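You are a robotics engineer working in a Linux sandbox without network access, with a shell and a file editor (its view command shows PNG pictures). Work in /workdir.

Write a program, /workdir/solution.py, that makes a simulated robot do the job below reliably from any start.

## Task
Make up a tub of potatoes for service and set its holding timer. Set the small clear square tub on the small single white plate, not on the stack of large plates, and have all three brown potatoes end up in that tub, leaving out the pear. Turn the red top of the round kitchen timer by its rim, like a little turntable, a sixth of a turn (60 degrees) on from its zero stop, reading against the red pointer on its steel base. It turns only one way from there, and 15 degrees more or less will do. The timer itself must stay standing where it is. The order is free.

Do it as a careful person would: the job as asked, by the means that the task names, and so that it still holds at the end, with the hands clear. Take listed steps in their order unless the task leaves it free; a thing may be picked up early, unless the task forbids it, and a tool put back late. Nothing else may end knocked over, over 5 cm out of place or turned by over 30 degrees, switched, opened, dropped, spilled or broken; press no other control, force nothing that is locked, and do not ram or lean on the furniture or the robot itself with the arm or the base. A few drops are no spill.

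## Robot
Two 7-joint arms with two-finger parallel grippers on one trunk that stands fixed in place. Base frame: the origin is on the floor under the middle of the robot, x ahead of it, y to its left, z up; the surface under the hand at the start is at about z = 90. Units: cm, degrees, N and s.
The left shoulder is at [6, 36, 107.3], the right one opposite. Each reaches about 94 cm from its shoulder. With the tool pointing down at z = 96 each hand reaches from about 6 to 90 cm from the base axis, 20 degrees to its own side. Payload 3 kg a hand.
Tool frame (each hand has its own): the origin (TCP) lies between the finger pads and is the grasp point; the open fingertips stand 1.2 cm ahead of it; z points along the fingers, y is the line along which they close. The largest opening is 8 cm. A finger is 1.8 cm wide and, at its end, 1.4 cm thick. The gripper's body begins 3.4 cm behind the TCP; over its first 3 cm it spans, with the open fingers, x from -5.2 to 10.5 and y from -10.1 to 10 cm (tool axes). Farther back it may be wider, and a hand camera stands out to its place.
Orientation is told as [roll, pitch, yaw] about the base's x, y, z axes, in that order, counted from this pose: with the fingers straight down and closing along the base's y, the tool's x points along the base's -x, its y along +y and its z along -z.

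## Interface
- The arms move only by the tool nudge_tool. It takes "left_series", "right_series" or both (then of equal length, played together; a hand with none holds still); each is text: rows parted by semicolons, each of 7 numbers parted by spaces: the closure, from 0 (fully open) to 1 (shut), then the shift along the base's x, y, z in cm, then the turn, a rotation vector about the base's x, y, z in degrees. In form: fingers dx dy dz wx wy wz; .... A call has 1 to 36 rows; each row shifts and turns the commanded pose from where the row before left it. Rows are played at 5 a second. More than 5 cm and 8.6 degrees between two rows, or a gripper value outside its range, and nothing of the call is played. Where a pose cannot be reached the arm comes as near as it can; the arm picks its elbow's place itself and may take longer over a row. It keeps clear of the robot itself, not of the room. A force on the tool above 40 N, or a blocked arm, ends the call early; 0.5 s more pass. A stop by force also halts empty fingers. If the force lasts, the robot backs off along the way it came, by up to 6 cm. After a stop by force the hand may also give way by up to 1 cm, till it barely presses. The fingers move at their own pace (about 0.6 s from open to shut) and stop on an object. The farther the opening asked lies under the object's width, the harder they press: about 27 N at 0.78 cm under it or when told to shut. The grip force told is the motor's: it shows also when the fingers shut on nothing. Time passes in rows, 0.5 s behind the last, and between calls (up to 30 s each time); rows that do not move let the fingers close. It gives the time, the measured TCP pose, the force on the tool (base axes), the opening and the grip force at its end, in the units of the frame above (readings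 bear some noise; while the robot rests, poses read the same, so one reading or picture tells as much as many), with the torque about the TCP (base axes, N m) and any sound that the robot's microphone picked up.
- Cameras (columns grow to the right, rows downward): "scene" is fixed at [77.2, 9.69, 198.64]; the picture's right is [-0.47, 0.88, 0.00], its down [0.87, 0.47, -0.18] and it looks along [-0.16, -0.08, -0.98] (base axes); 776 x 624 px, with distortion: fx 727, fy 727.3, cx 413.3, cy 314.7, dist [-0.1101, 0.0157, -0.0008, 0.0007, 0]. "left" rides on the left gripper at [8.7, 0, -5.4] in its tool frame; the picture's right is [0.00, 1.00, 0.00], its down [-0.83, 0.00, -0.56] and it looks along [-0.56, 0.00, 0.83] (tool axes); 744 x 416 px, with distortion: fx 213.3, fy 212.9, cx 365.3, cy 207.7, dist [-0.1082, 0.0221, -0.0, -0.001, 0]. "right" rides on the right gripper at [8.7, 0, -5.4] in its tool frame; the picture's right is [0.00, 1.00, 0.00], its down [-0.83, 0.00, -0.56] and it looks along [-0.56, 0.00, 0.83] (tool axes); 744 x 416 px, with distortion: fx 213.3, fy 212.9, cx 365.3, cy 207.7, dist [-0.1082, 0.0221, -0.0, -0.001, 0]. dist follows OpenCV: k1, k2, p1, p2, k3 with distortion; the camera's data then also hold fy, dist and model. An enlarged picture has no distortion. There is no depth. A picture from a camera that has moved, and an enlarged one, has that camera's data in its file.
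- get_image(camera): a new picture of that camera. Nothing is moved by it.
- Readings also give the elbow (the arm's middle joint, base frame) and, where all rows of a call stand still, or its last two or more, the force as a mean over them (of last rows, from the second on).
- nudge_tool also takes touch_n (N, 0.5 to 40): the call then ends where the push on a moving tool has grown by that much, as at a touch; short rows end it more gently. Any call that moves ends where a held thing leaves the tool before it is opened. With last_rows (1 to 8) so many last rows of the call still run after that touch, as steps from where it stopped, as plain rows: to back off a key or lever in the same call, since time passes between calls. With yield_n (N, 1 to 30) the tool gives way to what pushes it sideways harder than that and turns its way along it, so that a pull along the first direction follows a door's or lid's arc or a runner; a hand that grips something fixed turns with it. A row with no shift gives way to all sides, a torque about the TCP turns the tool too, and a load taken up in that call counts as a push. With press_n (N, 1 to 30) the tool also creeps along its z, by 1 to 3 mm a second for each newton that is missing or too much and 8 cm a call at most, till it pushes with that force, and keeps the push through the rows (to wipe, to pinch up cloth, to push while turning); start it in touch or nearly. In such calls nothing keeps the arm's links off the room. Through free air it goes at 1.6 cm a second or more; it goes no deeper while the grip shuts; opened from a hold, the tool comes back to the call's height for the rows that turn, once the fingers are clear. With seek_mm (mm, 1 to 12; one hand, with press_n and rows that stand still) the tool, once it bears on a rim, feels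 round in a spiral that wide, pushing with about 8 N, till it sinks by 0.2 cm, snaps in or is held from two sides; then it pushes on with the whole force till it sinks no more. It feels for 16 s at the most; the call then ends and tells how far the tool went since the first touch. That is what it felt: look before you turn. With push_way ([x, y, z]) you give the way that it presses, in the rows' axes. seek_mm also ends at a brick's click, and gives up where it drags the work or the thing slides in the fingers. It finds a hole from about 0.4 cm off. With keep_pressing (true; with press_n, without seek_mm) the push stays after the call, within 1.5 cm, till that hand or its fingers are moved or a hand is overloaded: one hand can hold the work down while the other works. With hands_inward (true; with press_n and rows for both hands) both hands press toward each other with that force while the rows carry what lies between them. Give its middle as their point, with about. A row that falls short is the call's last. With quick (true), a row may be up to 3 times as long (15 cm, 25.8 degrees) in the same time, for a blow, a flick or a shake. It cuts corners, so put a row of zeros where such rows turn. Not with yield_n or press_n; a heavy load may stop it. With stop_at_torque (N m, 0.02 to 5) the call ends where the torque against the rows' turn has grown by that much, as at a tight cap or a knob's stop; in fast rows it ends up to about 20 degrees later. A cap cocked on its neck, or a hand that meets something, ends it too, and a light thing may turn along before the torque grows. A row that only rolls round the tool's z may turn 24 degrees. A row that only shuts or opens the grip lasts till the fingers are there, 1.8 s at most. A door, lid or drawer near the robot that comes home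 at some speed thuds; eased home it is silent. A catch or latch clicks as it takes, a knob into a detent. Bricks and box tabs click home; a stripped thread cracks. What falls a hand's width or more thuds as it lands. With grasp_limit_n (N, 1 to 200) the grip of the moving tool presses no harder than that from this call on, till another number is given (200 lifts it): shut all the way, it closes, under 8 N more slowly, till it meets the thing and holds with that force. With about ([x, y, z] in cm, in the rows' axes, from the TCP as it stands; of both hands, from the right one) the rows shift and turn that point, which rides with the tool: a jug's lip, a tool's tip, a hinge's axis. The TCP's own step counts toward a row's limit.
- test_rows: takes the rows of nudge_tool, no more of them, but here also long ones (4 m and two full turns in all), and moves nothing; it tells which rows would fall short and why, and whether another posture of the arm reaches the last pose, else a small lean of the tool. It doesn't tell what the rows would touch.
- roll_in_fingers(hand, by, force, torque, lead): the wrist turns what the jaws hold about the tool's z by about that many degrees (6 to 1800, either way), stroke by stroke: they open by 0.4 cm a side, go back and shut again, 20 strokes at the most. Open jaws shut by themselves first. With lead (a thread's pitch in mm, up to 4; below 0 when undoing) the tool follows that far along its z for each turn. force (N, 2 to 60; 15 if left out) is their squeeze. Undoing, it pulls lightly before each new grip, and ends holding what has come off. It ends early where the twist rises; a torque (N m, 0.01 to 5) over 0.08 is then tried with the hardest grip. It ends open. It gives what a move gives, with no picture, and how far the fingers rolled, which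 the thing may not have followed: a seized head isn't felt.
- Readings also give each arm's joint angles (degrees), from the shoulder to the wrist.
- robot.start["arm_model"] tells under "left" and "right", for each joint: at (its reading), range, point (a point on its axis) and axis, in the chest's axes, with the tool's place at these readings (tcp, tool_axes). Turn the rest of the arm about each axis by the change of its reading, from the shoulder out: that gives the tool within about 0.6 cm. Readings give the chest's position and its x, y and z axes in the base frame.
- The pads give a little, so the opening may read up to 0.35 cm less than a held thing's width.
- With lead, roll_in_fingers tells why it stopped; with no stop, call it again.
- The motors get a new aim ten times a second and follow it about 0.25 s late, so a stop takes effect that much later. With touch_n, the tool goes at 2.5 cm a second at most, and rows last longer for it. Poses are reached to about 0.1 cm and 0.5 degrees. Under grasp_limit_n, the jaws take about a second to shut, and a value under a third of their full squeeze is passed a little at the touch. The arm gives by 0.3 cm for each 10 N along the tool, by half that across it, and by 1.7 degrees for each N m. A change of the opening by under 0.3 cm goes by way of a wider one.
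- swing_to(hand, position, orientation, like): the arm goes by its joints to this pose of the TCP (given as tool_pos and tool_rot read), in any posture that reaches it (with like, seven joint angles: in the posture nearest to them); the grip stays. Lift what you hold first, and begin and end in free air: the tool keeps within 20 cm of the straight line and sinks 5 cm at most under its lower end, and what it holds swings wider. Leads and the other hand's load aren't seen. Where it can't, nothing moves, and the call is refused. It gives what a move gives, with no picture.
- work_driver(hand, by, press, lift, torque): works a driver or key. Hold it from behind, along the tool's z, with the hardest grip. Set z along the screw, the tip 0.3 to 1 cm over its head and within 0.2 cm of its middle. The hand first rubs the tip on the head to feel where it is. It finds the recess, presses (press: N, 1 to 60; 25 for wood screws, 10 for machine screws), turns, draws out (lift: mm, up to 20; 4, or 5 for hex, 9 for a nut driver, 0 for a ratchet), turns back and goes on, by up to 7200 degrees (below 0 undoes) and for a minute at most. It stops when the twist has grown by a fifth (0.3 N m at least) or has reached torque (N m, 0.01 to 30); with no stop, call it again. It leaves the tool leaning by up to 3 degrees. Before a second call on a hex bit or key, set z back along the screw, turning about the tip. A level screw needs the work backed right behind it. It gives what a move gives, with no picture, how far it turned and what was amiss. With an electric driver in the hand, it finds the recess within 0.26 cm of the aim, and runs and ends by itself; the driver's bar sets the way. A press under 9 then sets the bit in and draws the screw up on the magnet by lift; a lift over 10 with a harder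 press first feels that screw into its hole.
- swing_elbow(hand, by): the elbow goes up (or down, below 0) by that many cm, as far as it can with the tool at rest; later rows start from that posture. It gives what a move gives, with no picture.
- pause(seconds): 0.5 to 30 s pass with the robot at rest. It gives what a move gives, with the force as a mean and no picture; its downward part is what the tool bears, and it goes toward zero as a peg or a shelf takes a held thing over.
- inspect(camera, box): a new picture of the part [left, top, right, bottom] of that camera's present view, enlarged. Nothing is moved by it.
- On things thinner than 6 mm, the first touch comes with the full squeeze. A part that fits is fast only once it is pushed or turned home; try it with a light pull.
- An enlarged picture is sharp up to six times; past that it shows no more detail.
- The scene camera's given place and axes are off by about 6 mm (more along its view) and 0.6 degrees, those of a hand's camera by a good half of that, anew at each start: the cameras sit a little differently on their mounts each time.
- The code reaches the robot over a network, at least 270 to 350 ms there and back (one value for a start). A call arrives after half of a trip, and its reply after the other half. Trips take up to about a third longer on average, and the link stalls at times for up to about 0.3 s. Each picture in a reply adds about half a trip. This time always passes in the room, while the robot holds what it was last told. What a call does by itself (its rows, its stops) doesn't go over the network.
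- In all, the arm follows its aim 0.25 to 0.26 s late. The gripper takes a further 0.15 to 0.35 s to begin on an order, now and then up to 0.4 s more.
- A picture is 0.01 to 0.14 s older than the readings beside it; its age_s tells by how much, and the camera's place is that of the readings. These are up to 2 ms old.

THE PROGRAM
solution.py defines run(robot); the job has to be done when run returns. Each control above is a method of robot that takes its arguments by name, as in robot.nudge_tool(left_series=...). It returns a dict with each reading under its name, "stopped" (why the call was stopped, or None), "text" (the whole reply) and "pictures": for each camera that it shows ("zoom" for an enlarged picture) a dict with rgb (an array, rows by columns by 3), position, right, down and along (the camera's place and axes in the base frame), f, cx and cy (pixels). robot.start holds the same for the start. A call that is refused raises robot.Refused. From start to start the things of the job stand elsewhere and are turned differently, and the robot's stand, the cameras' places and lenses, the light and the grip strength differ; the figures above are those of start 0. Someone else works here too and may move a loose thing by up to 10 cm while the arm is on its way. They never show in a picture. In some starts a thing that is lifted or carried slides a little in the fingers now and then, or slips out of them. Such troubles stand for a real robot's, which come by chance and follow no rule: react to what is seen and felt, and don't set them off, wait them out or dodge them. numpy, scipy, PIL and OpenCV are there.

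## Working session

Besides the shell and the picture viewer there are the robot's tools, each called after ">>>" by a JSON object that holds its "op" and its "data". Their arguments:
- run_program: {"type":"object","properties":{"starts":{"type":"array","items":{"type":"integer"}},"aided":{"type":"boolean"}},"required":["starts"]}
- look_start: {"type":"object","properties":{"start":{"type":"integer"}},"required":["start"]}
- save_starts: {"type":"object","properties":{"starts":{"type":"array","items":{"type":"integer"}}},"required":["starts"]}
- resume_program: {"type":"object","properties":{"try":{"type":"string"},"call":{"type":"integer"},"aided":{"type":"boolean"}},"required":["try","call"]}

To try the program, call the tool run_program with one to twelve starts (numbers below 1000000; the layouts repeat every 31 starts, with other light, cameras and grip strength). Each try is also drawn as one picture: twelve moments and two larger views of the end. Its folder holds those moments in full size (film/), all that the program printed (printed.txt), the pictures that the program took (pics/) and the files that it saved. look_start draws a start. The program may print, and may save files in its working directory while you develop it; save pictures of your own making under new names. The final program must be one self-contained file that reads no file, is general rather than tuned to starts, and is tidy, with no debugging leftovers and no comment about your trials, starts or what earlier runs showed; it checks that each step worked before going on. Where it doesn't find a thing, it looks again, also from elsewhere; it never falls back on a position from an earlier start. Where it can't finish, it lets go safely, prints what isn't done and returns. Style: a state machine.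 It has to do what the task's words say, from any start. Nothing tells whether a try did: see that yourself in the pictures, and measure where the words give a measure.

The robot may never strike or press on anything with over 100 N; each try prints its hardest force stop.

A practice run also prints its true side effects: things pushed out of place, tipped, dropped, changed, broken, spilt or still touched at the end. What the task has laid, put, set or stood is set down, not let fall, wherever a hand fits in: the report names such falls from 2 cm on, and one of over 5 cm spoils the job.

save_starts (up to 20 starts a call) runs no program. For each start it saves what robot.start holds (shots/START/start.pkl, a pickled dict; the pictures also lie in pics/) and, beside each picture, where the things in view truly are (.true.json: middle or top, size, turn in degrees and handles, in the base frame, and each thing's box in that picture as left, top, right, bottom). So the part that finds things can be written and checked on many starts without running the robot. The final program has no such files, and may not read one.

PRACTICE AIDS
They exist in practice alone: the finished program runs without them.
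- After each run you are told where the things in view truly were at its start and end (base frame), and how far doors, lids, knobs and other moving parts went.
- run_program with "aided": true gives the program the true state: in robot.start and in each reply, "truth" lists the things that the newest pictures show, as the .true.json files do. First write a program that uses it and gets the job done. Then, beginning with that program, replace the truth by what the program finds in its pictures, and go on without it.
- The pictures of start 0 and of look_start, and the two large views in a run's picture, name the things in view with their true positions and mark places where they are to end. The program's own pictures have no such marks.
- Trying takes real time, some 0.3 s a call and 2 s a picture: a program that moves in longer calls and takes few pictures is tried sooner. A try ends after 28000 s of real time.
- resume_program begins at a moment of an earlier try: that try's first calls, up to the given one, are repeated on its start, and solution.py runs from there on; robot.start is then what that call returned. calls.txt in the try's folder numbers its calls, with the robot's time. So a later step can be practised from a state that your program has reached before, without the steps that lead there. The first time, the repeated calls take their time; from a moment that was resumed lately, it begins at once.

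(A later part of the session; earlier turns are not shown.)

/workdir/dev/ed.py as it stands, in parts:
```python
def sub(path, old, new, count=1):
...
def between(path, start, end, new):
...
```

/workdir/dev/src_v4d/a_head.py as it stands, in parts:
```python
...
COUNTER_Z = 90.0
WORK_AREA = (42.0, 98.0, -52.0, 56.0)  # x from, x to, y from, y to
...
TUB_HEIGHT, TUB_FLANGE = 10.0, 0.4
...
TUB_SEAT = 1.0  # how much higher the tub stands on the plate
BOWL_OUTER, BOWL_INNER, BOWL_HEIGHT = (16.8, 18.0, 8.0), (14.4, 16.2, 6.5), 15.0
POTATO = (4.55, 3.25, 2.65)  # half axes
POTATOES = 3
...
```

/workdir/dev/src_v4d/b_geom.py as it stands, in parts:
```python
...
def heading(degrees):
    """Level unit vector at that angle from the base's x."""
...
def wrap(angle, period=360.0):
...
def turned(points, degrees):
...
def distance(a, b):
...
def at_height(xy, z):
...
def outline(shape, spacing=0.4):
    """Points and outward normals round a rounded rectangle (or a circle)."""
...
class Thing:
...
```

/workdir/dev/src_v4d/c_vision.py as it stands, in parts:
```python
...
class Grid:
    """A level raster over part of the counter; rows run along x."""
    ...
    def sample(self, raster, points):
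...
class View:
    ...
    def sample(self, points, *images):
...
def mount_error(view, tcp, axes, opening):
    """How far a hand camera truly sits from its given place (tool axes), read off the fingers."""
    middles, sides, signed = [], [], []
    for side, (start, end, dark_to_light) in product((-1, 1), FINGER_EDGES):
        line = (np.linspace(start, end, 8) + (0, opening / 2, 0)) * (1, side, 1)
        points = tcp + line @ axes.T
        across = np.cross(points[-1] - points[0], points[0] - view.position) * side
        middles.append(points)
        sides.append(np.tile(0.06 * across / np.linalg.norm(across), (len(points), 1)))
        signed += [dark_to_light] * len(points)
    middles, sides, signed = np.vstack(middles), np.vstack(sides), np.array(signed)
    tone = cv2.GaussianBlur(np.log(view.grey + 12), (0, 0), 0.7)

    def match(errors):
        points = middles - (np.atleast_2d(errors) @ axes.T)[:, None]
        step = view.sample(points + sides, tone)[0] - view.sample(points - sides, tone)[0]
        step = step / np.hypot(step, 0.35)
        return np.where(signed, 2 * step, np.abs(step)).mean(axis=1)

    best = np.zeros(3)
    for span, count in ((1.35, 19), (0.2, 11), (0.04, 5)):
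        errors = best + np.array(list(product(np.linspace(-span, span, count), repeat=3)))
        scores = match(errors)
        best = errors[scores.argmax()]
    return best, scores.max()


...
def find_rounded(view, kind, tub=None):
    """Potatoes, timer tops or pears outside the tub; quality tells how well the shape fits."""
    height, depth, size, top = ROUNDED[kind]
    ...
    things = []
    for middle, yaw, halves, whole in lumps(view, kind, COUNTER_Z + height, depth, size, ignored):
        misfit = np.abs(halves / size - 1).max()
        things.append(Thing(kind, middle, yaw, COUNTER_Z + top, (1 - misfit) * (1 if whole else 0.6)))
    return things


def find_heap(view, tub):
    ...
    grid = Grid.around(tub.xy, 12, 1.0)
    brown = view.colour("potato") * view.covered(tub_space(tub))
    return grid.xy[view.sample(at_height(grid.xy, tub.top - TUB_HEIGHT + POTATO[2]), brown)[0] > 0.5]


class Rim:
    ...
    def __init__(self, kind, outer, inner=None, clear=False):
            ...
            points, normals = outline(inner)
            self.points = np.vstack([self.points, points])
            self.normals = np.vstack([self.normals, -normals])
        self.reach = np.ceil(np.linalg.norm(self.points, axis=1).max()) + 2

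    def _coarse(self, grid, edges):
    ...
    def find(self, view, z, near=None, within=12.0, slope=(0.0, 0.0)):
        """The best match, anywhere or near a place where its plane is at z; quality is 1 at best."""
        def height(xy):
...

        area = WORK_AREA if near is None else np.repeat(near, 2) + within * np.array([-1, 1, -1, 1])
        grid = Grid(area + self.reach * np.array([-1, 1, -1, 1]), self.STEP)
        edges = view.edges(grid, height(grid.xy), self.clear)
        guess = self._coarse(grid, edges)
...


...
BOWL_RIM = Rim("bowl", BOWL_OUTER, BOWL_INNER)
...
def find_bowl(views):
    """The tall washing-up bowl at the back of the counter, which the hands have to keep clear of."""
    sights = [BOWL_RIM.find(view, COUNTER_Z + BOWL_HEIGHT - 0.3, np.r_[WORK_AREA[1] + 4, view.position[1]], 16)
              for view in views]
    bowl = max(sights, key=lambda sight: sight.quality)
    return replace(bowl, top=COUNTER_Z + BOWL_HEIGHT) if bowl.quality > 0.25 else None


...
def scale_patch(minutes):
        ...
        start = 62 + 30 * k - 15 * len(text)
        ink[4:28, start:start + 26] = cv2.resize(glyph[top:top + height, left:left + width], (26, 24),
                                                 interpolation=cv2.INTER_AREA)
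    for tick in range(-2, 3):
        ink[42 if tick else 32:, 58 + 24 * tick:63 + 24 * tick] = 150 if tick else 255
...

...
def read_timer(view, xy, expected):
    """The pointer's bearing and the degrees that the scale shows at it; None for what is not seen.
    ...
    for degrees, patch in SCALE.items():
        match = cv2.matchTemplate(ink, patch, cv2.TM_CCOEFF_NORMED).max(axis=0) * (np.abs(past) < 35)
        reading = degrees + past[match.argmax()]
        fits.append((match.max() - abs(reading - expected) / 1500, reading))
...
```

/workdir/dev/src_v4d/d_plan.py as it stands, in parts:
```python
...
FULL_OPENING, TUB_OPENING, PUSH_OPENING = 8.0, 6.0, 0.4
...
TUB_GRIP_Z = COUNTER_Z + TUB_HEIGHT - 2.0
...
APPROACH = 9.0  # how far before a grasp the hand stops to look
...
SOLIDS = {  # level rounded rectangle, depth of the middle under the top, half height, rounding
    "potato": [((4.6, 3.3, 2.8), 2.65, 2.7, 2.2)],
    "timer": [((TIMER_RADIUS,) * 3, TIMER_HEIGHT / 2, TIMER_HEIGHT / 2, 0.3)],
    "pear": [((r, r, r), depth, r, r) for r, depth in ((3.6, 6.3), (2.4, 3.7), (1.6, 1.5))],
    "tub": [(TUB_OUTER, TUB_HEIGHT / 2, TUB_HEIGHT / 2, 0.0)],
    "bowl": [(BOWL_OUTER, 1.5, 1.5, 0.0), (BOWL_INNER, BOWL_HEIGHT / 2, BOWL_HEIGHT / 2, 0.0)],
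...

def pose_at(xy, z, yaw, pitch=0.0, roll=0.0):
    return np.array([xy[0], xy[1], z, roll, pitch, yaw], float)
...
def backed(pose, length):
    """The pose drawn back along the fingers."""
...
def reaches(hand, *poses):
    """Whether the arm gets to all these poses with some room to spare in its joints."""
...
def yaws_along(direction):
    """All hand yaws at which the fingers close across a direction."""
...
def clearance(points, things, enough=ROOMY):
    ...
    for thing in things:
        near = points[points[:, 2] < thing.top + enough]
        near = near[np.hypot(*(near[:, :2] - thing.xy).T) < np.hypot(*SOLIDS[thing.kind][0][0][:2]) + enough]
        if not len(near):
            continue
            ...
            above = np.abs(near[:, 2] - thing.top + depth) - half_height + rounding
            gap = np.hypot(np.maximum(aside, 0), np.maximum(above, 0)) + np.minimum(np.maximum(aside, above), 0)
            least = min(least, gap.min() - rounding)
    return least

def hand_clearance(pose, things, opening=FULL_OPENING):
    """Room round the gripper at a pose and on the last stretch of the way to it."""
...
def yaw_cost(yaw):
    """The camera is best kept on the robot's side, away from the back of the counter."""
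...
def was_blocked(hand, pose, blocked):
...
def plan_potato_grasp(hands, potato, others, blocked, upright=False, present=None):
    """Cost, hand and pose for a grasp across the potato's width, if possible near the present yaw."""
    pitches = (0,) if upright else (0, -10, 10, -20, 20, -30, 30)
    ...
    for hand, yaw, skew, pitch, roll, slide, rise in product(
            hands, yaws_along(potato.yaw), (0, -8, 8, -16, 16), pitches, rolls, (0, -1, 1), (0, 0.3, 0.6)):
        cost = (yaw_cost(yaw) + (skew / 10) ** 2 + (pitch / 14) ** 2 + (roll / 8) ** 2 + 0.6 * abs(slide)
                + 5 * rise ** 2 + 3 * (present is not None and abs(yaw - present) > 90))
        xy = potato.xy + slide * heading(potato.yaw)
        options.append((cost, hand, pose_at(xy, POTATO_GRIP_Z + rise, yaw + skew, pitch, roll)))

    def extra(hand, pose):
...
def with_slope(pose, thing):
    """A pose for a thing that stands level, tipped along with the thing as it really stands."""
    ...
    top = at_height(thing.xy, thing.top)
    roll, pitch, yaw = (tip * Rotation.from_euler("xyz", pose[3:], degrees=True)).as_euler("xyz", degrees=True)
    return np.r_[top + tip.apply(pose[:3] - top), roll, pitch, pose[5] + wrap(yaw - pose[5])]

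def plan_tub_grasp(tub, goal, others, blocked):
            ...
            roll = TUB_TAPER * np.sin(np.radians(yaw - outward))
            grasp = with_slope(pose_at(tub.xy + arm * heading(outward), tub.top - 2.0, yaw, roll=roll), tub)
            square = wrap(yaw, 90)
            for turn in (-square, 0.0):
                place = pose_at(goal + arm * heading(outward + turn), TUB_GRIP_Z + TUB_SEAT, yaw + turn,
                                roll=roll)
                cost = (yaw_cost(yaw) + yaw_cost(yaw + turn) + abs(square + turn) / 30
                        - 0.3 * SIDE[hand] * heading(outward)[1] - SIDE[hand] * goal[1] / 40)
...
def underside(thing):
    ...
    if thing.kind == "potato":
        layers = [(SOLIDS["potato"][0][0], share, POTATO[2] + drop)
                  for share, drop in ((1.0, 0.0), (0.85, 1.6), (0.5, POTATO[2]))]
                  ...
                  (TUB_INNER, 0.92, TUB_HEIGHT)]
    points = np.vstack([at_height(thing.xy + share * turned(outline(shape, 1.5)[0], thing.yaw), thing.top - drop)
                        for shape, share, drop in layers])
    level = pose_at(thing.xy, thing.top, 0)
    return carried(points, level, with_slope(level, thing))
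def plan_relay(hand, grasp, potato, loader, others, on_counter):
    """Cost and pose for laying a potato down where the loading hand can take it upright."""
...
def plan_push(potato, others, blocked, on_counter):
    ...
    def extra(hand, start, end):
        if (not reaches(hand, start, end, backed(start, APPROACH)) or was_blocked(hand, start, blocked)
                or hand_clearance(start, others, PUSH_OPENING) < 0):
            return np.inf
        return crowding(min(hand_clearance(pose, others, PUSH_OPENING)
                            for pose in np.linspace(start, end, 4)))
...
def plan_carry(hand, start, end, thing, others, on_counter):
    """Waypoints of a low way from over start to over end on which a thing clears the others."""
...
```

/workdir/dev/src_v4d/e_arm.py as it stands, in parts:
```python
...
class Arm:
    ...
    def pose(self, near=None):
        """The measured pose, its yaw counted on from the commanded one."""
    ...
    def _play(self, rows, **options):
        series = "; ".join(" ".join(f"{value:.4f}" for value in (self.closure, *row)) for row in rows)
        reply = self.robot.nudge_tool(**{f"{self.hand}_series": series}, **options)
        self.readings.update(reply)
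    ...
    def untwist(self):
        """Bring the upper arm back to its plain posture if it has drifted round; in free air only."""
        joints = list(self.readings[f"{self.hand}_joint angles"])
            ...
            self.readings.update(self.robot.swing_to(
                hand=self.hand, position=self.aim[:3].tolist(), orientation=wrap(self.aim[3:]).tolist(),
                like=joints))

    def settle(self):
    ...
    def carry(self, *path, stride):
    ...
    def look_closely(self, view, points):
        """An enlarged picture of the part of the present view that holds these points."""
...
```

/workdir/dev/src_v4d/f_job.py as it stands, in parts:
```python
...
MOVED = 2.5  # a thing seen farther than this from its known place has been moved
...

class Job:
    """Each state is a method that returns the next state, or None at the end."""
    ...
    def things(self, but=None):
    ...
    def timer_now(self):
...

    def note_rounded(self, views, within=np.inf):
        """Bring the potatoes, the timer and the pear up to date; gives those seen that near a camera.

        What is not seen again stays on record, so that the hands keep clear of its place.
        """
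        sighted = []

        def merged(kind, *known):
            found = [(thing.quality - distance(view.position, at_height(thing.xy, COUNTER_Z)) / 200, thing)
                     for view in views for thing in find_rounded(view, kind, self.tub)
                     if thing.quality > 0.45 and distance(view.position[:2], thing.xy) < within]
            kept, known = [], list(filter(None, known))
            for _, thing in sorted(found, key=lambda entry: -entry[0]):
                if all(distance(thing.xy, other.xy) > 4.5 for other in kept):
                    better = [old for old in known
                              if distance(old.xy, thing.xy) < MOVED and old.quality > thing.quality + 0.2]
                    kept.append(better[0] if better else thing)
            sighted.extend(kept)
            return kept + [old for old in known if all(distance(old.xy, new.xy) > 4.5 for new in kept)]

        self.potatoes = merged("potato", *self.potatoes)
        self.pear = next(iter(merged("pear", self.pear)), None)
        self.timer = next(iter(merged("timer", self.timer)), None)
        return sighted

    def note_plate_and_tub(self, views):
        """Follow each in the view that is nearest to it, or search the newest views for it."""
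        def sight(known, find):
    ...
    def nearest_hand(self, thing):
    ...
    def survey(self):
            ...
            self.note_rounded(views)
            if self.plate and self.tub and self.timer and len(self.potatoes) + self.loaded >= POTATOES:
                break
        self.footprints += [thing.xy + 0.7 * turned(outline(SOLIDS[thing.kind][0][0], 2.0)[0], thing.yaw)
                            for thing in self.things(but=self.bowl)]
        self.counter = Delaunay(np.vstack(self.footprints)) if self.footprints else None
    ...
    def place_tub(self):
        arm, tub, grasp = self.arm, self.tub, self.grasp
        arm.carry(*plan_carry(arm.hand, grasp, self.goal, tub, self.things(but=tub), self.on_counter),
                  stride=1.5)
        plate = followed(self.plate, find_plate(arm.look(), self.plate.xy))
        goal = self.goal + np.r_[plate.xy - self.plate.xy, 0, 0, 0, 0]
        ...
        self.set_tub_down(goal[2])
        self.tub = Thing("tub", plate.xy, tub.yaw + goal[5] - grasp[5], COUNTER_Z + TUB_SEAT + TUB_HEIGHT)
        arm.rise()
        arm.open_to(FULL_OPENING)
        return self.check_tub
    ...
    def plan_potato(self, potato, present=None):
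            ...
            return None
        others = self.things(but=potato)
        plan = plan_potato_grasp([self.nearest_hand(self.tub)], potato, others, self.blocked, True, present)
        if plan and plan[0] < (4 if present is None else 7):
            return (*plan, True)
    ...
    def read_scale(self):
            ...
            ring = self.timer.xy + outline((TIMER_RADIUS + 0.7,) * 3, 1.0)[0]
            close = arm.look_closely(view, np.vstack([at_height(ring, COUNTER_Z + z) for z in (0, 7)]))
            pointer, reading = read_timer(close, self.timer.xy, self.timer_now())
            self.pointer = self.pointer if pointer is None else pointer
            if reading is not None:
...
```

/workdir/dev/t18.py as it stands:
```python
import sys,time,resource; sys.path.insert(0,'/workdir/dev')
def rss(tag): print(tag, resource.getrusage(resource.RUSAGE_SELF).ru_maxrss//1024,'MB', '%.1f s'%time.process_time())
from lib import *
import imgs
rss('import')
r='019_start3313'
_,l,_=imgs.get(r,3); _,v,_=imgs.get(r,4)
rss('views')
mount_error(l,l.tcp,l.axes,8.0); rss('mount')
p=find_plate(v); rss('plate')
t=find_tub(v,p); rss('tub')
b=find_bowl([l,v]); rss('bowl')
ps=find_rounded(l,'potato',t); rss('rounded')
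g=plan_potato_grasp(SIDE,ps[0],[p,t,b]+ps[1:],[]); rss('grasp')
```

```bash
cd /workdir && cat > /tmp/e1.py <<'E'
import sys; sys.path.insert(0,'/workdir/dev')
from ed import *
V,P,A,J='c_vision.py','d_plan.py','e_arm.py','f_job.py'
sub(V,'''        scores = match(errors)
''','''        scores = np.concatenate([match(part) for part in np.array_split(errors, count)])
''')
sub(V,'''        points = middles - (np.atleast_2d(errors) @ axes.T)[:, None]''','''        points = middles - (errors @ axes.T)[:, None]''')
sub(V,'''        misfit = np.abs(halves / size - 1).max()
        things.append(Thing(kind, middle, yaw, COUNTER_Z + top, (1 - misfit) * (1 if whole else 0.6)))
''','''        fit = 1 - np.abs(halves / size - 1).max()
        things.append(Thing(kind, middle, yaw, COUNTER_Z + top, fit if whole else 0.6 * fit))
''')
sub(V,'''    return grid.xy[view.sample(at_height(grid.xy, tub.top - TUB_HEIGHT + POTATO[2]), brown)[0] > 0.5]
''','''    level = at_height(grid.xy, tub.top - TUB_HEIGHT + POTATO[2])
    return grid.xy[view.sample(level, brown)[0] > 0.5]
''')
sub(V,'''        area = WORK_AREA if near is None else np.repeat(near, 2) + within * np.array([-1, 1, -1, 1])
        grid = Grid(area + self.reach * np.array([-1, 1, -1, 1]), self.STEP)
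''','''        outward = np.array([-1, 1, -1, 1])
        area = WORK_AREA if near is None else np.repeat(near, 2) + within * outward
        grid = Grid(area + self.reach * outward, self.STEP)
''')
sub(V,'''        """The best match, anywhere or near a place where its plane is at z; quality is 1 at best."""''',
      '''        """The best match (quality up to 1), anywhere or near a place where its plane is at z."""''')
sub(V,'''    """The tall washing-up bowl at the back of the counter, which the hands have to keep clear of."""
    sights = [BOWL_RIM.find(view, COUNTER_Z + BOWL_HEIGHT - 0.3, np.r_[WORK_AREA[1] + 4, view.position[1]], 16)
              for view in views]
''','''    """The tall washing-up bowl at the back of the counter, which the hands must keep clear of."""
    rim, back = COUNTER_Z + BOWL_HEIGHT - 0.3, WORK_AREA[1] + 4
    sights = [BOWL_RIM.find(view, rim, np.r_[back, view.position[1]], 16) for view in views]
''')
sub(V,'''        ink[4:28, start:start + 26] = cv2.resize(glyph[top:top + height, left:left + width], (26, 24),
                                                 interpolation=cv2.INTER_AREA)
''','''        glyph = glyph[top:top + height, left:left + width]
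        ink[4:28, start:start + 26] = cv2.resize(glyph, (26, 24), interpolation=cv2.INTER_AREA)
''')
sub(V,'''        match = cv2.matchTemplate(ink, patch, cv2.TM_CCOEFF_NORMED).max(axis=0) * (np.abs(past) < 35)
''','''        match = cv2.matchTemplate(ink, patch, cv2.TM_CCOEFF_NORMED).max(axis=0) * (abs(past) < 35)
''')
sub(P,'''        near = points[points[:, 2] < thing.top + enough]
        near = near[np.hypot(*(near[:, :2] - thing.xy).T) < np.hypot(*SOLIDS[thing.kind][0][0][:2]) + enough]
''','''        radius = np.hypot(*footprint(thing)[:2])
        near = points[points[:, 2] < thing.top + enough]
        near = near[np.hypot(*(near[:, :2] - thing.xy).T) < radius + enough]
''')
sub(P,'''            gap = np.hypot(np.maximum(aside, 0), np.maximum(above, 0)) + np.minimum(np.maximum(aside, above), 0)
            least = min(least, gap.min() - rounding)
''','''            outside = np.hypot(np.maximum(aside, 0), np.maximum(above, 0))
            inside = np.minimum(np.maximum(aside, above), 0)
            least = min(least, (outside + inside).min() - rounding)
''')
sub(P,'''def pose_at(''','''def footprint(thing):
    return SOLIDS[thing.kind][0][0]


def pose_at(''')
sub(P,'''    """Cost, hand and pose for a grasp across the potato's width, if possible near the present yaw."""''',
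      '''    """Cost, hand and pose for a grasp across the potato's width, best near the present yaw."""''')
sub(P,'''            hands, yaws_along(potato.yaw), (0, -8, 8, -16, 16), pitches, rolls, (0, -1, 1), (0, 0.3, 0.6)):
        cost = (yaw_cost(yaw) + (skew / 10) ** 2 + (pitch / 14) ** 2 + (roll / 8) ** 2 + 0.6 * abs(slide)
                + 5 * rise ** 2 + 3 * (present is not None and abs(yaw - present) > 90))
''','''            hands, yaws_along(potato.yaw), (0, -8, 8, -16, 16), pitches, rolls, (0, -1, 1),
            (0, 0.3, 0.6)):
        cost = (yaw_cost(yaw) + (skew / 10) ** 2 + (pitch / 14) ** 2 + (roll / 8) ** 2
                + 0.6 * abs(slide) + 5 * rise ** 2
                + 3 * (present is not None and abs(yaw - present) > 90))
''')
sub(P,'''    roll, pitch, yaw = (tip * Rotation.from_euler("xyz", pose[3:], degrees=True)).as_euler("xyz", degrees=True)
''','''    tipped = tip * Rotation.from_euler("xyz", pose[3:], degrees=True)
    roll, pitch, yaw = tipped.as_euler("xyz", degrees=True)
''')
sub(P,'''            grasp = with_slope(pose_at(tub.xy + arm * heading(outward), tub.top - 2.0, yaw, roll=roll), tub)
            square = wrap(yaw, 90)
            for turn in (-square, 0.0):
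                place = pose_at(goal + arm * heading(outward + turn), TUB_GRIP_Z + TUB_SEAT, yaw + turn,
                                roll=roll)
''','''            level = pose_at(tub.xy + arm * heading(outward), tub.top - 2.0, yaw, roll=roll)
            grasp, square = with_slope(level, tub), wrap(yaw, 90)
            for turn in (-square, 0.0):
                place = pose_at(goal + arm * heading(outward + turn), TUB_GRIP_Z + TUB_SEAT,
                                yaw + turn, roll=roll)
''')
sub(P,'''        layers = [(SOLIDS["potato"][0][0], share, POTATO[2] + drop)''','''        layers = [(footprint(thing), share, POTATO[2] + drop)''')
sub(P,'''    points = np.vstack([at_height(thing.xy + share * turned(outline(shape, 1.5)[0], thing.yaw), thing.top - drop)
                        for shape, share, drop in layers])
''','''    points = np.vstack([
        at_height(thing.xy + share * turned(outline(shape, 1.5)[0], thing.yaw), thing.top - drop)
        for shape, share, drop in layers])
''')
sub(P,'''        if (not reaches(hand, start, end, backed(start, APPROACH)) or was_blocked(hand, start, blocked)
                or hand_clearance(start, others, PUSH_OPENING) < 0):
''','''        if (not reaches(hand, start, end, backed(start, APPROACH))
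                or was_blocked(hand, start, blocked)
                or hand_clearance(start, others, PUSH_OPENING) < 0):
''')
sub(A,'''        series = "; ".join(" ".join(f"{value:.4f}" for value in (self.closure, *row)) for row in rows)
''','''        series = "; ".join(" ".join(f"{x:.4f}" for x in (self.closure, *row)) for row in rows)
''')
sub(A,'''        """Bring the upper arm back to its plain posture if it has drifted round; in free air only."""''',
      '''        """In free air, bring the upper arm back to its plain posture if it has drifted round."""''')
sub(A,'''                hand=self.hand, position=self.aim[:3].tolist(), orientation=wrap(self.aim[3:]).tolist(),
                like=joints))
''','''                hand=self.hand, position=self.aim[:3].tolist(),
                orientation=wrap(self.aim[3:]).tolist(), like=joints))
''')
between(J,'''    def note_rounded(''','''    def note_plate_and_tub''','''    def note_rounded(self, views, within=np.inf):
        """Bring the potatoes, the timer and the pear up to date; gives those that were seen.

        Only sights within that distance of a camera count. What is not seen again stays on
        record, so that the hands keep clear of its place.
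        """
        sighted = []

        def merged(kind, *known):
            found = [(distance(view.position, at_height(thing.xy, COUNTER_Z)) / 200 - thing.quality,
                      thing) for view in views for thing in find_rounded(view, kind, self.tub)
                     if thing.quality > 0.45 and distance(view.position[:2], thing.xy) < within]
            kept, known = [], list(filter(None, known))
            for _, thing in sorted(found, key=lambda entry: entry[0]):
                if stands_apart(thing, kept):
                    better = [old for old in known if distance(old.xy, thing.xy) < MOVED
                              and old.quality > thing.quality + 0.2]
                    kept.append(better[0] if better else thing)
            sighted.extend(kept)
            return kept + [old for old in known if stands_apart(old, kept)]

        self.potatoes = merged("potato", *self.potatoes)
        self.pear = next(iter(merged("pear", self.pear)), None)
        self.timer = next(iter(merged("timer", self.timer)), None)
        return sighted

''')
sub(J,'''class Job:''','''def stands_apart(thing, others):
    """Whether a sight is too far from the others to be one of them again."""
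    return all(distance(thing.xy, other.xy) > 4.5 for other in others)


class Job:''')
sub(J,'''            if self.plate and self.tub and self.timer and len(self.potatoes) + self.loaded >= POTATOES:
                break
        self.footprints += [thing.xy + 0.7 * turned(outline(SOLIDS[thing.kind][0][0], 2.0)[0], thing.yaw)
''','''            counted = len(self.potatoes) + self.loaded
            if self.plate and self.tub and self.timer and counted >= POTATOES:
                break
        self.footprints += [thing.xy + 0.7 * turned(outline(footprint(thing), 2.0)[0], thing.yaw)
''')
sub(J,'''        arm.carry(*plan_carry(arm.hand, grasp, self.goal, tub, self.things(but=tub), self.on_counter),
                  stride=1.5)
''','''        others = self.things(but=tub)
        arm.carry(*plan_carry(arm.hand, grasp, self.goal, tub, others, self.on_counter), stride=1.5)
''')
sub(J,'''        self.tub = Thing("tub", plate.xy, tub.yaw + goal[5] - grasp[5], COUNTER_Z + TUB_SEAT + TUB_HEIGHT)
''','''        self.tub = Thing("tub", plate.xy, tub.yaw + goal[5] - grasp[5],
                         COUNTER_Z + TUB_SEAT + TUB_HEIGHT)
''')
sub(J,'''        others = self.things(but=potato)
        plan = plan_potato_grasp([self.nearest_hand(self.tub)], potato, others, self.blocked, True, present)
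''','''        others, loader = self.things(but=potato), self.nearest_hand(self.tub)
        plan = plan_potato_grasp([loader], potato, others, self.blocked, True, present)
''')
sub(J,'''        others = self.things(but=potato)
        plan = plan_relay(arm.hand, grasp, potato, self.nearest_hand(self.tub), others, self.on_counter)
''','''        others, loader = self.things(but=potato), self.nearest_hand(self.tub)
        plan = plan_relay(arm.hand, grasp, potato, loader, others, self.on_counter)
''')
sub(J,'''            close = arm.look_closely(view, np.vstack([at_height(ring, COUNTER_Z + z) for z in (0, 7)]))
            pointer, reading = read_timer(close, self.timer.xy, self.timer_now())
''','''            hull = np.vstack([at_height(ring, COUNTER_Z + z) for z in (0, 7)])
            close = arm.look_closely(view, hull)
            pointer, reading = read_timer(close, self.timer.xy, self.timer_now())
''')
E
python3 /tmp/e1.py && bash dev/build.sh dbg; awk 'length>100{print FILENAME":"FNR": "$0}' src/*.py; python3 dev/t18.py; python3 dev/t14.py | tail -4
```

```text
1480 solution.py
import 85 MB 0.7 s
views 113 MB 0.9 s
mount 113 MB 1.0 s
plate 212 MB 1.3 s
tub 218 MB 2.1 s
bowl 218 MB 2.3 s
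rounded 218 MB 2.4 s
grasp 218 MB 2.5 s
timer [ 2.9 -5.9] 33 c0.2 2.8 0.4 (np.float64(1.8), 'left', array([ 70.,  18.,  94.,   0.,   0., -30.]), array([-4., -8.]))
plate [-13.    2.7] -79 c0.1 2.8 0.5 (np.float64(10.1), 'left', array([ 55., -15.,  94.,   0., -30., -15.]), array([-2., -9.]))
plate [ 7.9 12.1] 5 c0.8 1.7 1.1 (np.float64(11.4), 'right', array([ 71., -17.,  94.,   0., -30., -75.]), array([9., 0.]))
Counter({('plate', True, False): 16, ('pear', True, False): 10, ('timer', True, False): 7, ('plate', False, True): 5, ('plate', False, False): 1, ('timer', False, True): 1})
```

>>> {"op": "run_program", "data": {"starts": [3314,3315,3316,3317,3318,3319,3320,3321]}}

```text
start 3314: the program ran to its end; ended at 368 s after 154 calls; force stops 0; side effects: none; picture: runs/020_start3314/film.png
truly, at the start (base frame, cm): clear tub middle [76.0, -2.0, 95.0], turned 180.0 degrees; side plate middle [74.0, -21.0, 91.0], turned 180.0 degrees; potato middle [78.8, 15.7, 92.6], turned 151.0 degrees; potato middle [66.8, 30.0, 92.6], turned -13.0 degrees; potato middle [82.0, 32.0, 92.6], turned 180.0 degrees; dial middle [66.3, 12.1, 94.8], turned to 0.0 degrees (shut 0.0, open 355.0); kitchen timer middle [66.3, 12.1, 91.7], turned -20.0 degrees; pear middle [70.0, 42.0, 94.9], turned 180.0 degrees
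truly, at the end (base frame, cm): clear tub middle [73.8, -21.5, 96.2], turned 175.0 degrees; side plate middle [73.9, -21.2, 91.0], turned 179.0 degrees; potato middle [70.9, -22.8, 94.3], turned 112.0 degrees; potato middle [74.5, -19.0, 98.9], turned -40.0 degrees; potato middle [76.9, -23.4, 95.0], turned -101.0 degrees; dial middle [66.4, 12.0, 94.8], turned to 60.1 degrees (shut 0.0, open 355.0); kitchen timer middle [66.4, 12.0, 91.7], turned -23.0 degrees; pear middle [70.0, 42.0, 94.9], turned 180.0 degrees
truly, parts that move: dial turns from 0 (shut) to 355 (open) degrees: 0 at the start, 0 to 62.3 on the way, 60.1 at the end; left clean ware counter sliding door slides from 0 (shut) to 590 (open) mm: 0 at the start, 0 to 0 on the way, 0 at the end
All done.

start 3315: the program ran to its end; ended at 385 s after 169 calls; force stops 0; side effects: none; picture: runs/020_start3315/film.png
truly, at the start (base frame, cm): clear tub middle [65.7, -11.1, 95.0], turned 176.0 degrees; side plate middle [69.0, -31.0, 91.0], turned -180.0 degrees; potato middle [77.1, 12.7, 92.6], turned -1.0 degrees; potato middle [63.0, 20.0, 92.6], turned -180.0 degrees; potato middle [77.0, 22.0, 92.6], turned -180.0 degrees; dial middle [56.6, 10.7, 94.8], turned to 0.0 degrees (shut 0.0, open 355.0); kitchen timer middle [56.6, 10.7, 91.7], turned 178.0 degrees; pear middle [65.0, 32.0, 94.9], turned 180.0 degrees
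truly, at the end (base frame, cm): clear tub middle [69.3, -31.3, 96.2], turned -179.0 degrees; side plate middle [69.0, -31.1, 91.0], turned -179.0 degrees; potato middle [70.9, -33.1, 94.3], turned 54.0 degrees; potato middle [69.5, -32.2, 98.9], turned -119.0 degrees; potato middle [66.4, -29.3, 94.4], turned -129.0 degrees; dial middle [56.4, 10.5, 94.8], turned to 59.6 degrees (shut 0.0, open 355.0); pear middle [65.0, 32.0, 94.9], turned 180.0 degrees; kitchen timer middle [56.4, 10.5, 91.7], turned 173.0 degrees
truly, parts that move: dial turns from 0 (shut) to 355 (open) degrees: 0 at the start, 0 to 61.6 on the way, 59.6 at the end; left clean ware counter sliding door slides from 0 (shut) to 590 (open) mm: 0 at the start, 0 to 0 on the way, 0 at the end
All done.

start 3316: the program ran to its end; ended at 360 s after 152 calls; force stops 0; side effects: none; picture: runs/020_start3316/film.png
truly, at the start (base frame, cm): clear tub middle [68.6, -5.3, 95.0], turned -86.0 degrees; side plate middle [69.0, -26.0, 91.0], turned 180.0 degrees; potato middle [75.1, 15.6, 92.6], turned -3.0 degrees; potato middle [65.6, 25.1, 92.6], turned 178.0 degrees; potato middle [77.0, 27.0, 92.6], turned 180.0 degrees; dial middle [57.0, 16.5, 94.8], turned to 0.0 degrees (shut 0.0, open 355.0); pear middle [65.0, 37.0, 94.9], turned 180.0 degrees; kitchen timer middle [57.0, 16.5, 91.7], turned 4.0 degrees
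truly, at the end (base frame, cm): clear tub middle [69.1, -25.9, 96.2], turned -89.0 degrees; side plate middle [68.9, -26.1, 91.0], turned -178.0 degrees; potato middle [67.3, -28.2, 94.1], turned -41.0 degrees; potato middle [68.2, -26.6, 98.6], turned 146.0 degrees; potato middle [70.9, -23.3, 94.5], turned 138.0 degrees; dial middle [57.1, 16.4, 94.8], turned to 62.0 degrees (shut 0.0, open 355.0); kitchen timer middle [57.1, 16.4, 91.7], turned 2.0 degrees; pear middle [65.0, 37.0, 94.9], turned 180.0 degrees
truly, parts that move: dial turns from 0 (shut) to 355 (open) degrees: 0 at the start, 0 to 64.2 on the way, 62 at the end; left clean ware counter sliding door slides from 0 (shut) to 590 (open) mm: 0 at the start, 0 to 0 on the way, 0 at the end
All done.

start 3317: the program ran to its end; ended at 409 s after 172 calls; force stops 0; side effects: none; picture: runs/020_start3317/film.png
truly, at the start (base frame, cm): clear tub middle [67.3, -3.1, 95.0], turned -1.0 degrees; side plate middle [69.0, -26.0, 91.0], turned 180.0 degrees; potato middle [71.2, 11.8, 92.6], turned -90.0 degrees; potato middle [63.0, 25.0, 92.6], turned 180.0 degrees; potato middle [75.7, 27.7, 92.6], turned -113.0 degrees; dial middle [57.3, 12.0, 94.8], turned to 0.0 degrees (shut 0.0, open 355.0); pear middle [65.0, 37.0, 94.9], turned 180.0 degrees; kitchen timer middle [57.3, 12.0, 91.7], turned 105.0 degrees
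truly, at the end (base frame, cm): clear tub middle [69.0, -26.1, 96.2], turned 2.0 degrees; side plate middle [69.0, -26.0, 91.0], turned -180.0 degrees; potato middle [71.3, -27.0, 94.2], turned 51.0 degrees; potato middle [67.5, -28.7, 99.0], turned 153.0 degrees; potato middle [66.0, -24.1, 94.5], turned -129.0 degrees; dial middle [57.2, 11.9, 94.8], turned to 63.4 degrees (shut 0.0, open 355.0); kitchen timer middle [57.2, 11.9, 91.7], turned 105.0 degrees; pear middle [65.0, 37.0, 94.9], turned 180.0 degrees
truly, parts that move: dial turns from 0 (shut) to 355 (open) degrees: 0 at the start, 0 to 65.9 on the way, 63.4 at the end; left clean ware counter sliding door slides from 0 (shut) to 590 (open) mm: 0 at the start, 0 to 0 on the way, 0 at the end
All done.

start 3318: the program ran to its end; ended at 433 s after 178 calls; force stops 0; side effects: none; picture: runs/020_start3318/film.png
truly, at the start (base frame, cm): clear tub middle [61.1, 0.5, 95.0], turned -92.0 degrees; side plate middle [64.0, -21.0, 91.0], turned 180.0 degrees; potato middle [73.2, 15.5, 92.6], turned 89.0 degrees; potato middle [55.7, 29.8, 92.6], turned -119.0 degrees; potato middle [72.0, 32.0, 92.6], turned 180.0 degrees; dial middle [64.9, 17.2, 94.8], turned to 0.0 degrees (shut 0.0, open 355.0); pear middle [60.0, 42.0, 94.9], turned 180.0 degrees
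truly, at the end (base frame, cm): clear tub middle [63.7, -20.7, 96.2], turned -91.0 degrees; side plate middle [64.0, -21.0, 91.0], turned 180.0 degrees; potato middle [63.8, -21.5, 98.9], turned -140.0 degrees; potato middle [65.7, -23.2, 94.1], turned -123.0 degrees; potato middle [62.2, -17.8, 94.6], turned -150.0 degrees; dial middle [64.9, 17.2, 94.8], turned to 63.1 degrees (shut 0.0, open 355.0); kitchen timer middle [64.9, 17.2, 91.7], turned -91.0 degrees; pear middle [60.0, 42.0, 94.9], turned 180.0 degrees; drying cloth middle [68.9, -48.1, 90.3]; washing up bowl middle [94.0, -14.0, 97.5], turned -90.0 degrees
truly, parts that move: dial turns from 0 (shut) to 355 (open) degrees: 0 at the start, 0 to 65 on the way, 63.1 at the end; left clean ware counter sliding door slides from 0 (shut) to 590 (open) mm: 0 at the start, 0 to 0 on the way, 0 at the end
Setback: the hand met something on its way down
All done.

start 3319: the program ran to its end; ended at 366 s after 162 calls; force stops 0; side effects: none; picture: runs/020_start3319/film.png
truly, at the start (base frame, cm): clear tub middle [71.0, -7.0, 95.0], turned 180.0 degrees; side plate middle [69.0, -26.0, 91.0], turned 180.0 degrees; potato middle [68.4, 10.9, 92.6], turned 104.0 degrees; potato middle [65.6, 24.6, 92.6], turned -149.0 degrees; potato middle [77.0, 27.0, 92.6], turned 180.0 degrees; dial middle [56.6, 14.1, 94.8], turned to 0.0 degrees (shut 0.0, open 355.0); pear middle [65.0, 37.0, 94.9], turned 180.0 degrees; washing up bowl middle [99.0, -19.0, 97.5], turned -90.0 degrees; kitchen timer middle [56.6, 14.1, 91.7], turned 75.0 degrees
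truly, at the end (base frame, cm): clear tub middle [68.9, -26.2, 96.2], turned 178.0 degrees; side plate middle [69.0, -26.1, 91.0], turned 180.0 degrees; potato middle [71.0, -28.3, 94.2], turned 38.0 degrees; potato middle [68.9, -27.4, 98.7], turned -128.0 degrees; potato middle [66.3, -23.9, 94.5], turned -142.0 degrees; dial middle [56.4, 14.0, 94.8], turned to 59.3 degrees (shut 0.0, open 355.0); kitchen timer middle [56.4, 14.0, 91.7], turned 71.0 degrees; pear middle [65.0, 37.0, 94.9], turned 180.0 degrees
truly, parts that move: dial turns from 0 (shut) to 355 (open) degrees: 0 at the start, 0 to 62 on the way, 59.3 at the end; left clean ware counter sliding door slides from 0 (shut) to 590 (open) mm: 0 at the start, 0 to 0 on the way, 0 at the end
All done.

start 3320: the program ran to its end; ended at 379 s after 167 calls; force stops 0; side effects: none; picture: runs/020_start3320/film.png
truly, at the start (base frame, cm): clear tub middle [71.0, -7.0, 95.0], turned 180.0 degrees; side plate middle [69.0, -26.0, 91.0], turned 180.0 degrees; potato middle [75.4, 14.2, 92.6], turned 12.0 degrees; potato middle [65.1, 25.2, 92.6], turned 179.0 degrees; potato middle [77.0, 27.0, 92.6], turned 180.0 degrees; dial middle [59.5, 7.9, 94.8], turned to 0.0 degrees (shut 0.0, open 355.0); pear middle [65.0, 37.0, 94.9], turned 180.0 degrees; kitchen timer middle [59.5, 7.9, 91.7], turned 166.0 degrees
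truly, at the end (base frame, cm): clear tub middle [69.2, -26.2, 96.2], turned -179.0 degrees; side plate middle [69.0, -26.0, 91.0], turned -179.0 degrees; potato middle [71.1, -27.9, 94.2], turned 54.0 degrees; potato middle [69.2, -27.6, 98.7], turned -117.0 degrees; potato middle [66.4, -24.2, 94.5], turned -130.0 degrees; dial middle [59.4, 7.8, 94.8], turned to 62.2 degrees (shut 0.0, open 355.0); pear middle [65.0, 37.0, 94.9], turned 180.0 degrees; kitchen timer middle [59.4, 7.8, 91.7], turned 164.0 degrees
truly, parts that move: dial turns from 0 (shut) to 355 (open) degrees: 0 at the start, 0 to 64.4 on the way, 62.2 at the end; left clean ware counter sliding door slides from 0 (shut) to 590 (open) mm: 0 at the start, 0 to 0 on the way, 0 at the end
All done.

start 3321: the program ran to its end; ended at 415 s after 178 calls; force stops 0; side effects: none; picture: runs/020_start3321/film.png
truly, at the start (base frame, cm): clear tub middle [66.0, -7.0, 95.0], turned 180.0 degrees; side plate middle [64.0, -26.0, 91.0], turned 180.0 degrees; potato middle [71.4, 12.9, 92.6], turned -63.0 degrees; potato middle [61.0, 25.5, 92.6], turned -179.0 degrees; potato middle [72.0, 27.0, 92.6], turned 180.0 degrees; dial middle [58.9, 8.8, 94.8], turned to 0.0 degrees (shut 0.0, open 355.0); pear middle [60.0, 37.0, 94.9], turned 180.0 degrees; kitchen timer middle [58.9, 8.8, 91.7], turned 59.0 degrees
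truly, at the end (base frame, cm): clear tub middle [64.4, -26.2, 96.2], turned 180.0 degrees; side plate middle [64.0, -26.3, 91.0], turned -177.0 degrees; potato middle [65.7, -28.1, 94.2], turned 47.0 degrees; potato middle [64.5, -27.1, 98.8], turned -126.0 degrees; potato middle [61.5, -24.1, 94.5], turned -129.0 degrees; dial middle [58.9, 8.8, 94.8], turned to 60.5 degrees (shut 0.0, open 355.0); pear middle [60.0, 37.0, 94.9], turned 180.0 degrees; kitchen timer middle [58.9, 8.8, 91.7], turned 56.0 degrees; washing up bowl middle [94.0, -19.0, 97.5], turned -90.0 degrees
truly, parts that move: dial turns from 0 (shut) to 355 (open) degrees: 0 at the start, 0 to 63.3 on the way, 60.5 at the end; left clean ware counter sliding door slides from 0 (shut) to 590 (open) mm: 0 at the start, 0 to 0 on the way, 0 at the end
All done.
```

```bash
cd /workdir; bash dev/ev.sh 020 | cut -c1-200; grep -n -B12 -A8 Setback runs/020_start3318/log.txt | cut -c1-260
```

```text
== 020_start3314 timer -0.2 60.8 heaps 1:51 2:90 3:156
   [84] load_potato slide 6.25->6.04
   [152] decide All done.
== 020_start3315 timer 0.0 60.5 heaps 1:51 2:86 3:115
   [167] decide All done.
== 020_start3316 timer -0.2 62.5 heaps 1:51 2:101 3:117
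   [150] decide All done.
== 020_start3317 timer 0.0 64.5 heaps 1:52 2:91 3:134
   [50] load_potato slide 6.54->6.29
   [170] decide All done.
== 020_start3318 timer 0.0 63.8 heaps 1:49 2:89 3:110
   [14] grasp_tub Setback: the hand met something on its way down
   [176] decide All done.
== 020_start3319 timer 0.0 60.5 heaps 1:51 2:90 3:107
   [160] decide All done.
== 020_start3320 timer 0.0 63.0 heaps 1:51 2:86 3:115
   [165] decide All done.
== 020_start3321 timer -0.2 62.2 heaps 1:46 2:92 3:105
   [176] decide All done.
13-   [6] t15.7 r [66.14, 0.82, 107.92] [0.1, 14.7, -0.1] F[0.2, 0.4, 0.2] T[0.0, 0.04, -0.03] w8.0 q24,43,11   
14-   [7] t17.1 r [66.27, 0.73, 107.05] [0.2, 14.7, -0.1] F[0.3, -0.2, -0.3] T[-0.02, 0.01, 0.02] w8.0 q23,43,10 {'touch_n': 4.0}  
15-   [8] image right 
16-   cpu 0.4
17-STATE grasp_tub | loaded 0 heap 0 | plate(63.9,-20.8,0,q0.85) tub(61.2,0.7,87,q0.71) timer(64.9,17.3,116,q0.94) pear(59.7,41.8,56,q0.60) bowl(93.5,-14.2,0,q0.45) potato(55.5,29.9,56,q0.98) potato(71.5,32.0,-172,q0.94) potato(72.9,15.9,78,q0.91)
18-   [9] t19.5 r [66.27, 0.75, 107.07] [-0.3, 14.9, -0.3] F[0.1, 0.2, 0.1] T[0.03, -0.02, -0.01] w5.98 q24,43,10   
19-   [10] t20.5 r [66.27, 0.75, 108.02] [-0.3, 14.8, -0.3] F[-0.2, 0.8, 0.1] T[-0.02, -0.01, 0.0] w5.98 q24,44,10   
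20-   [11] t22.4 r [60.8, -7.29, 107.95] [5.0, 0.0, -3.0] F[0.8, -0.5, -0.1] T[-0.01, 0.01, 0.02] w5.98 q18,11,10   
21-   [12] t24.0 r [60.8, -7.29, 106.95] [4.9, 0.1, -2.9] F[0.6, -0.2, 0.2] T[-0.02, -0.04, 0.02] w5.98 q18,11,10 {'touch_n': 4.0}  
22-   [13] t28.0 r [60.79, -6.74, 100.98] [5.0, 0.1, -2.9] F[-0.3, 0.5, 0.8] T[0.05, -0.01, -0.02] w5.98 q18,15,10 {'touch_n': 4.0} stopped in row 16 (right hand): the force on the tool changed by as much as was asked; the commanded pose now lies on the row's 
23-   [14] t29.6 r [60.74, -7.12, 104.92] [4.9, 0.1, -2.9] F[-0.6, 0.1, -0.4] T[0.0, 0.02, 0.02] w5.98 q18,12,10   
24-   cpu 0.0
25:Setback: the hand met something on its way down
26-STATE recover | loaded 0 heap 0 | plate(63.9,-20.8,0,q0.85) tub(61.2,0.7,87,q0.71) timer(64.9,17.3,116,q0.94) pear(59.7,41.8,56,q0.60) bowl(93.5,-14.2,0,q0.45) potato(55.5,29.9,56,q0.98) potato(71.5,32.0,-172,q0.94) potato(72.9,15.9,78,q0.91)
27-   [15] t31.1 r [60.75, -7.08, 107.97] [4.9, 0.1, -2.9] F[1.3, 0.4, -0.3] T[-0.02, 0.03, 0.02] w5.98 q18,11,10   
28-   [16] t32.7 r [60.75, -7.09, 107.96] [4.9, 0.1, -2.9] F[-0.1, -0.7, 0.9] T[0.0, -0.01, -0.03] w7.99 q18,11,10   
29-   cpu 0.0
30-STATE survey | loaded 0 heap 0 | plate(63.9,-20.8,0,q0.85) tub(61.2,0.7,87,q0.71)
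31-   [17] t35.1 r [56.91, -20.15, 120.0] [0.4, -0.1, 0.2] F[0.2, -0.3, 0.8] T[0.01, 0.05, 0.03] w7.99 q12,-6,5   
32-   [18] t37.5 l [56.96, 21.92, 120.13] [0.0, 0.0, 0.0] F[-0.4, 0.6, 0.6] T[-0.03, 0.01, 0.0] w8.0 q7,-6,8   
33-   [19] image left 
```

View /workdir/runs/020_start3318/film.png

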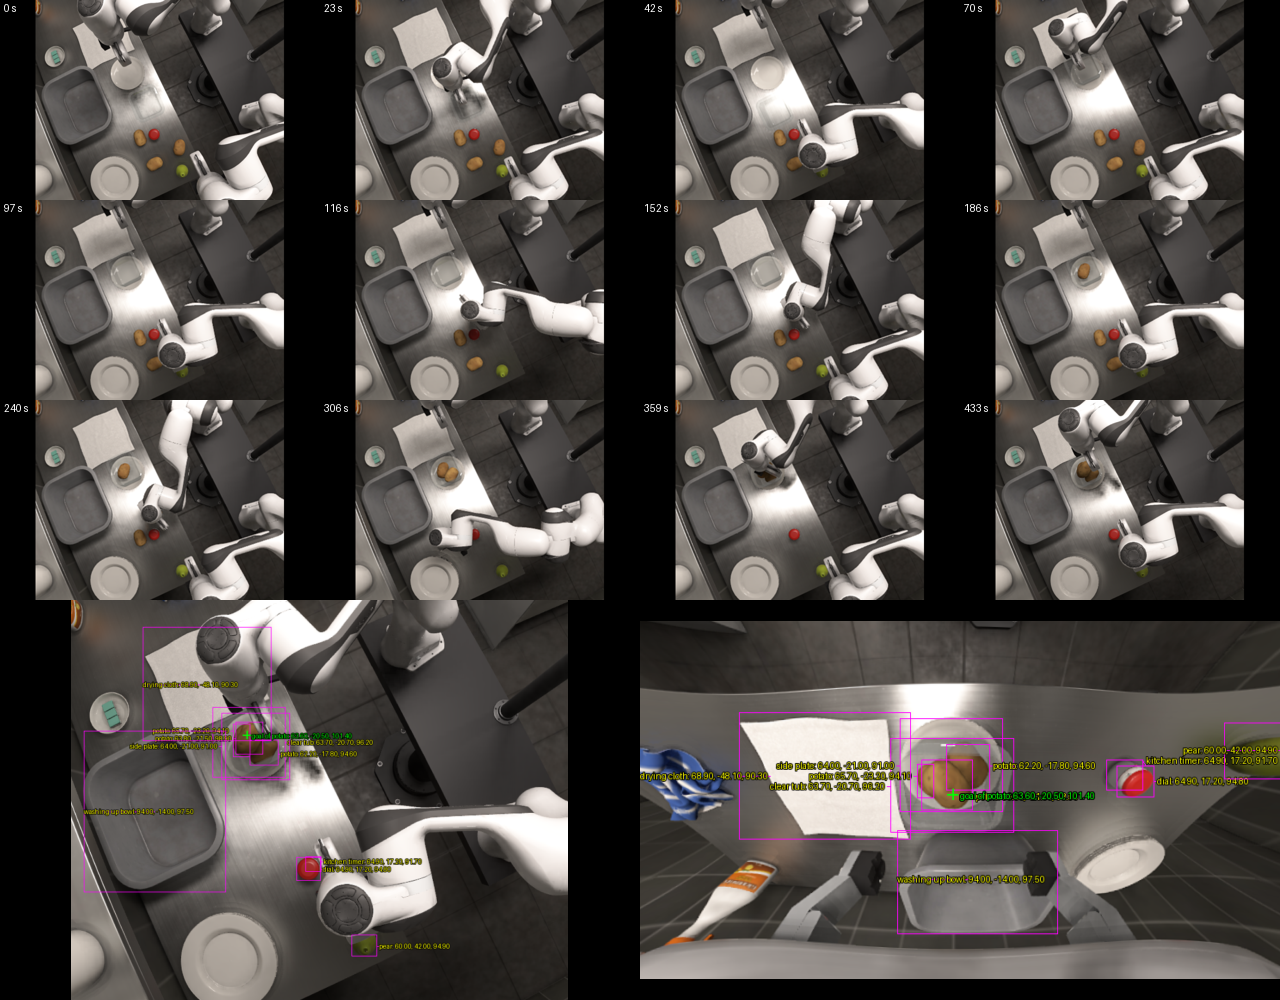

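```bash
cd /workdir && grep STATE runs/020_start3318/log.txt | sed -n 7,10p | cut -c1-120; cp -r src dev/src_v4e
```

```text
STATE survey | loaded 0 heap 0 | plate(63.9,-20.8,0,q0.85) tub(61.2,0.7,87,q0.71)
STATE decide | loaded 0 heap 0 | plate(63.9,-20.8,0,q0.85) tub(68.5,1.5,-89,q0.77) timer(64.8,17.3,132,q0.97) pear(59.7,
STATE check_tub | loaded 0 heap 0 | plate(63.9,-20.8,0,q0.85) tub(68.5,1.5,-89,q0.77) timer(64.8,17.3,132,q0.97) pear(59
STATE grasp_tub | loaded 0 heap 0 | plate(63.9,-20.8,0,q0.85) tub(68.5,1.6,-88,q0.73) timer(64.8,17.3,132,q0.97) pear(59
```

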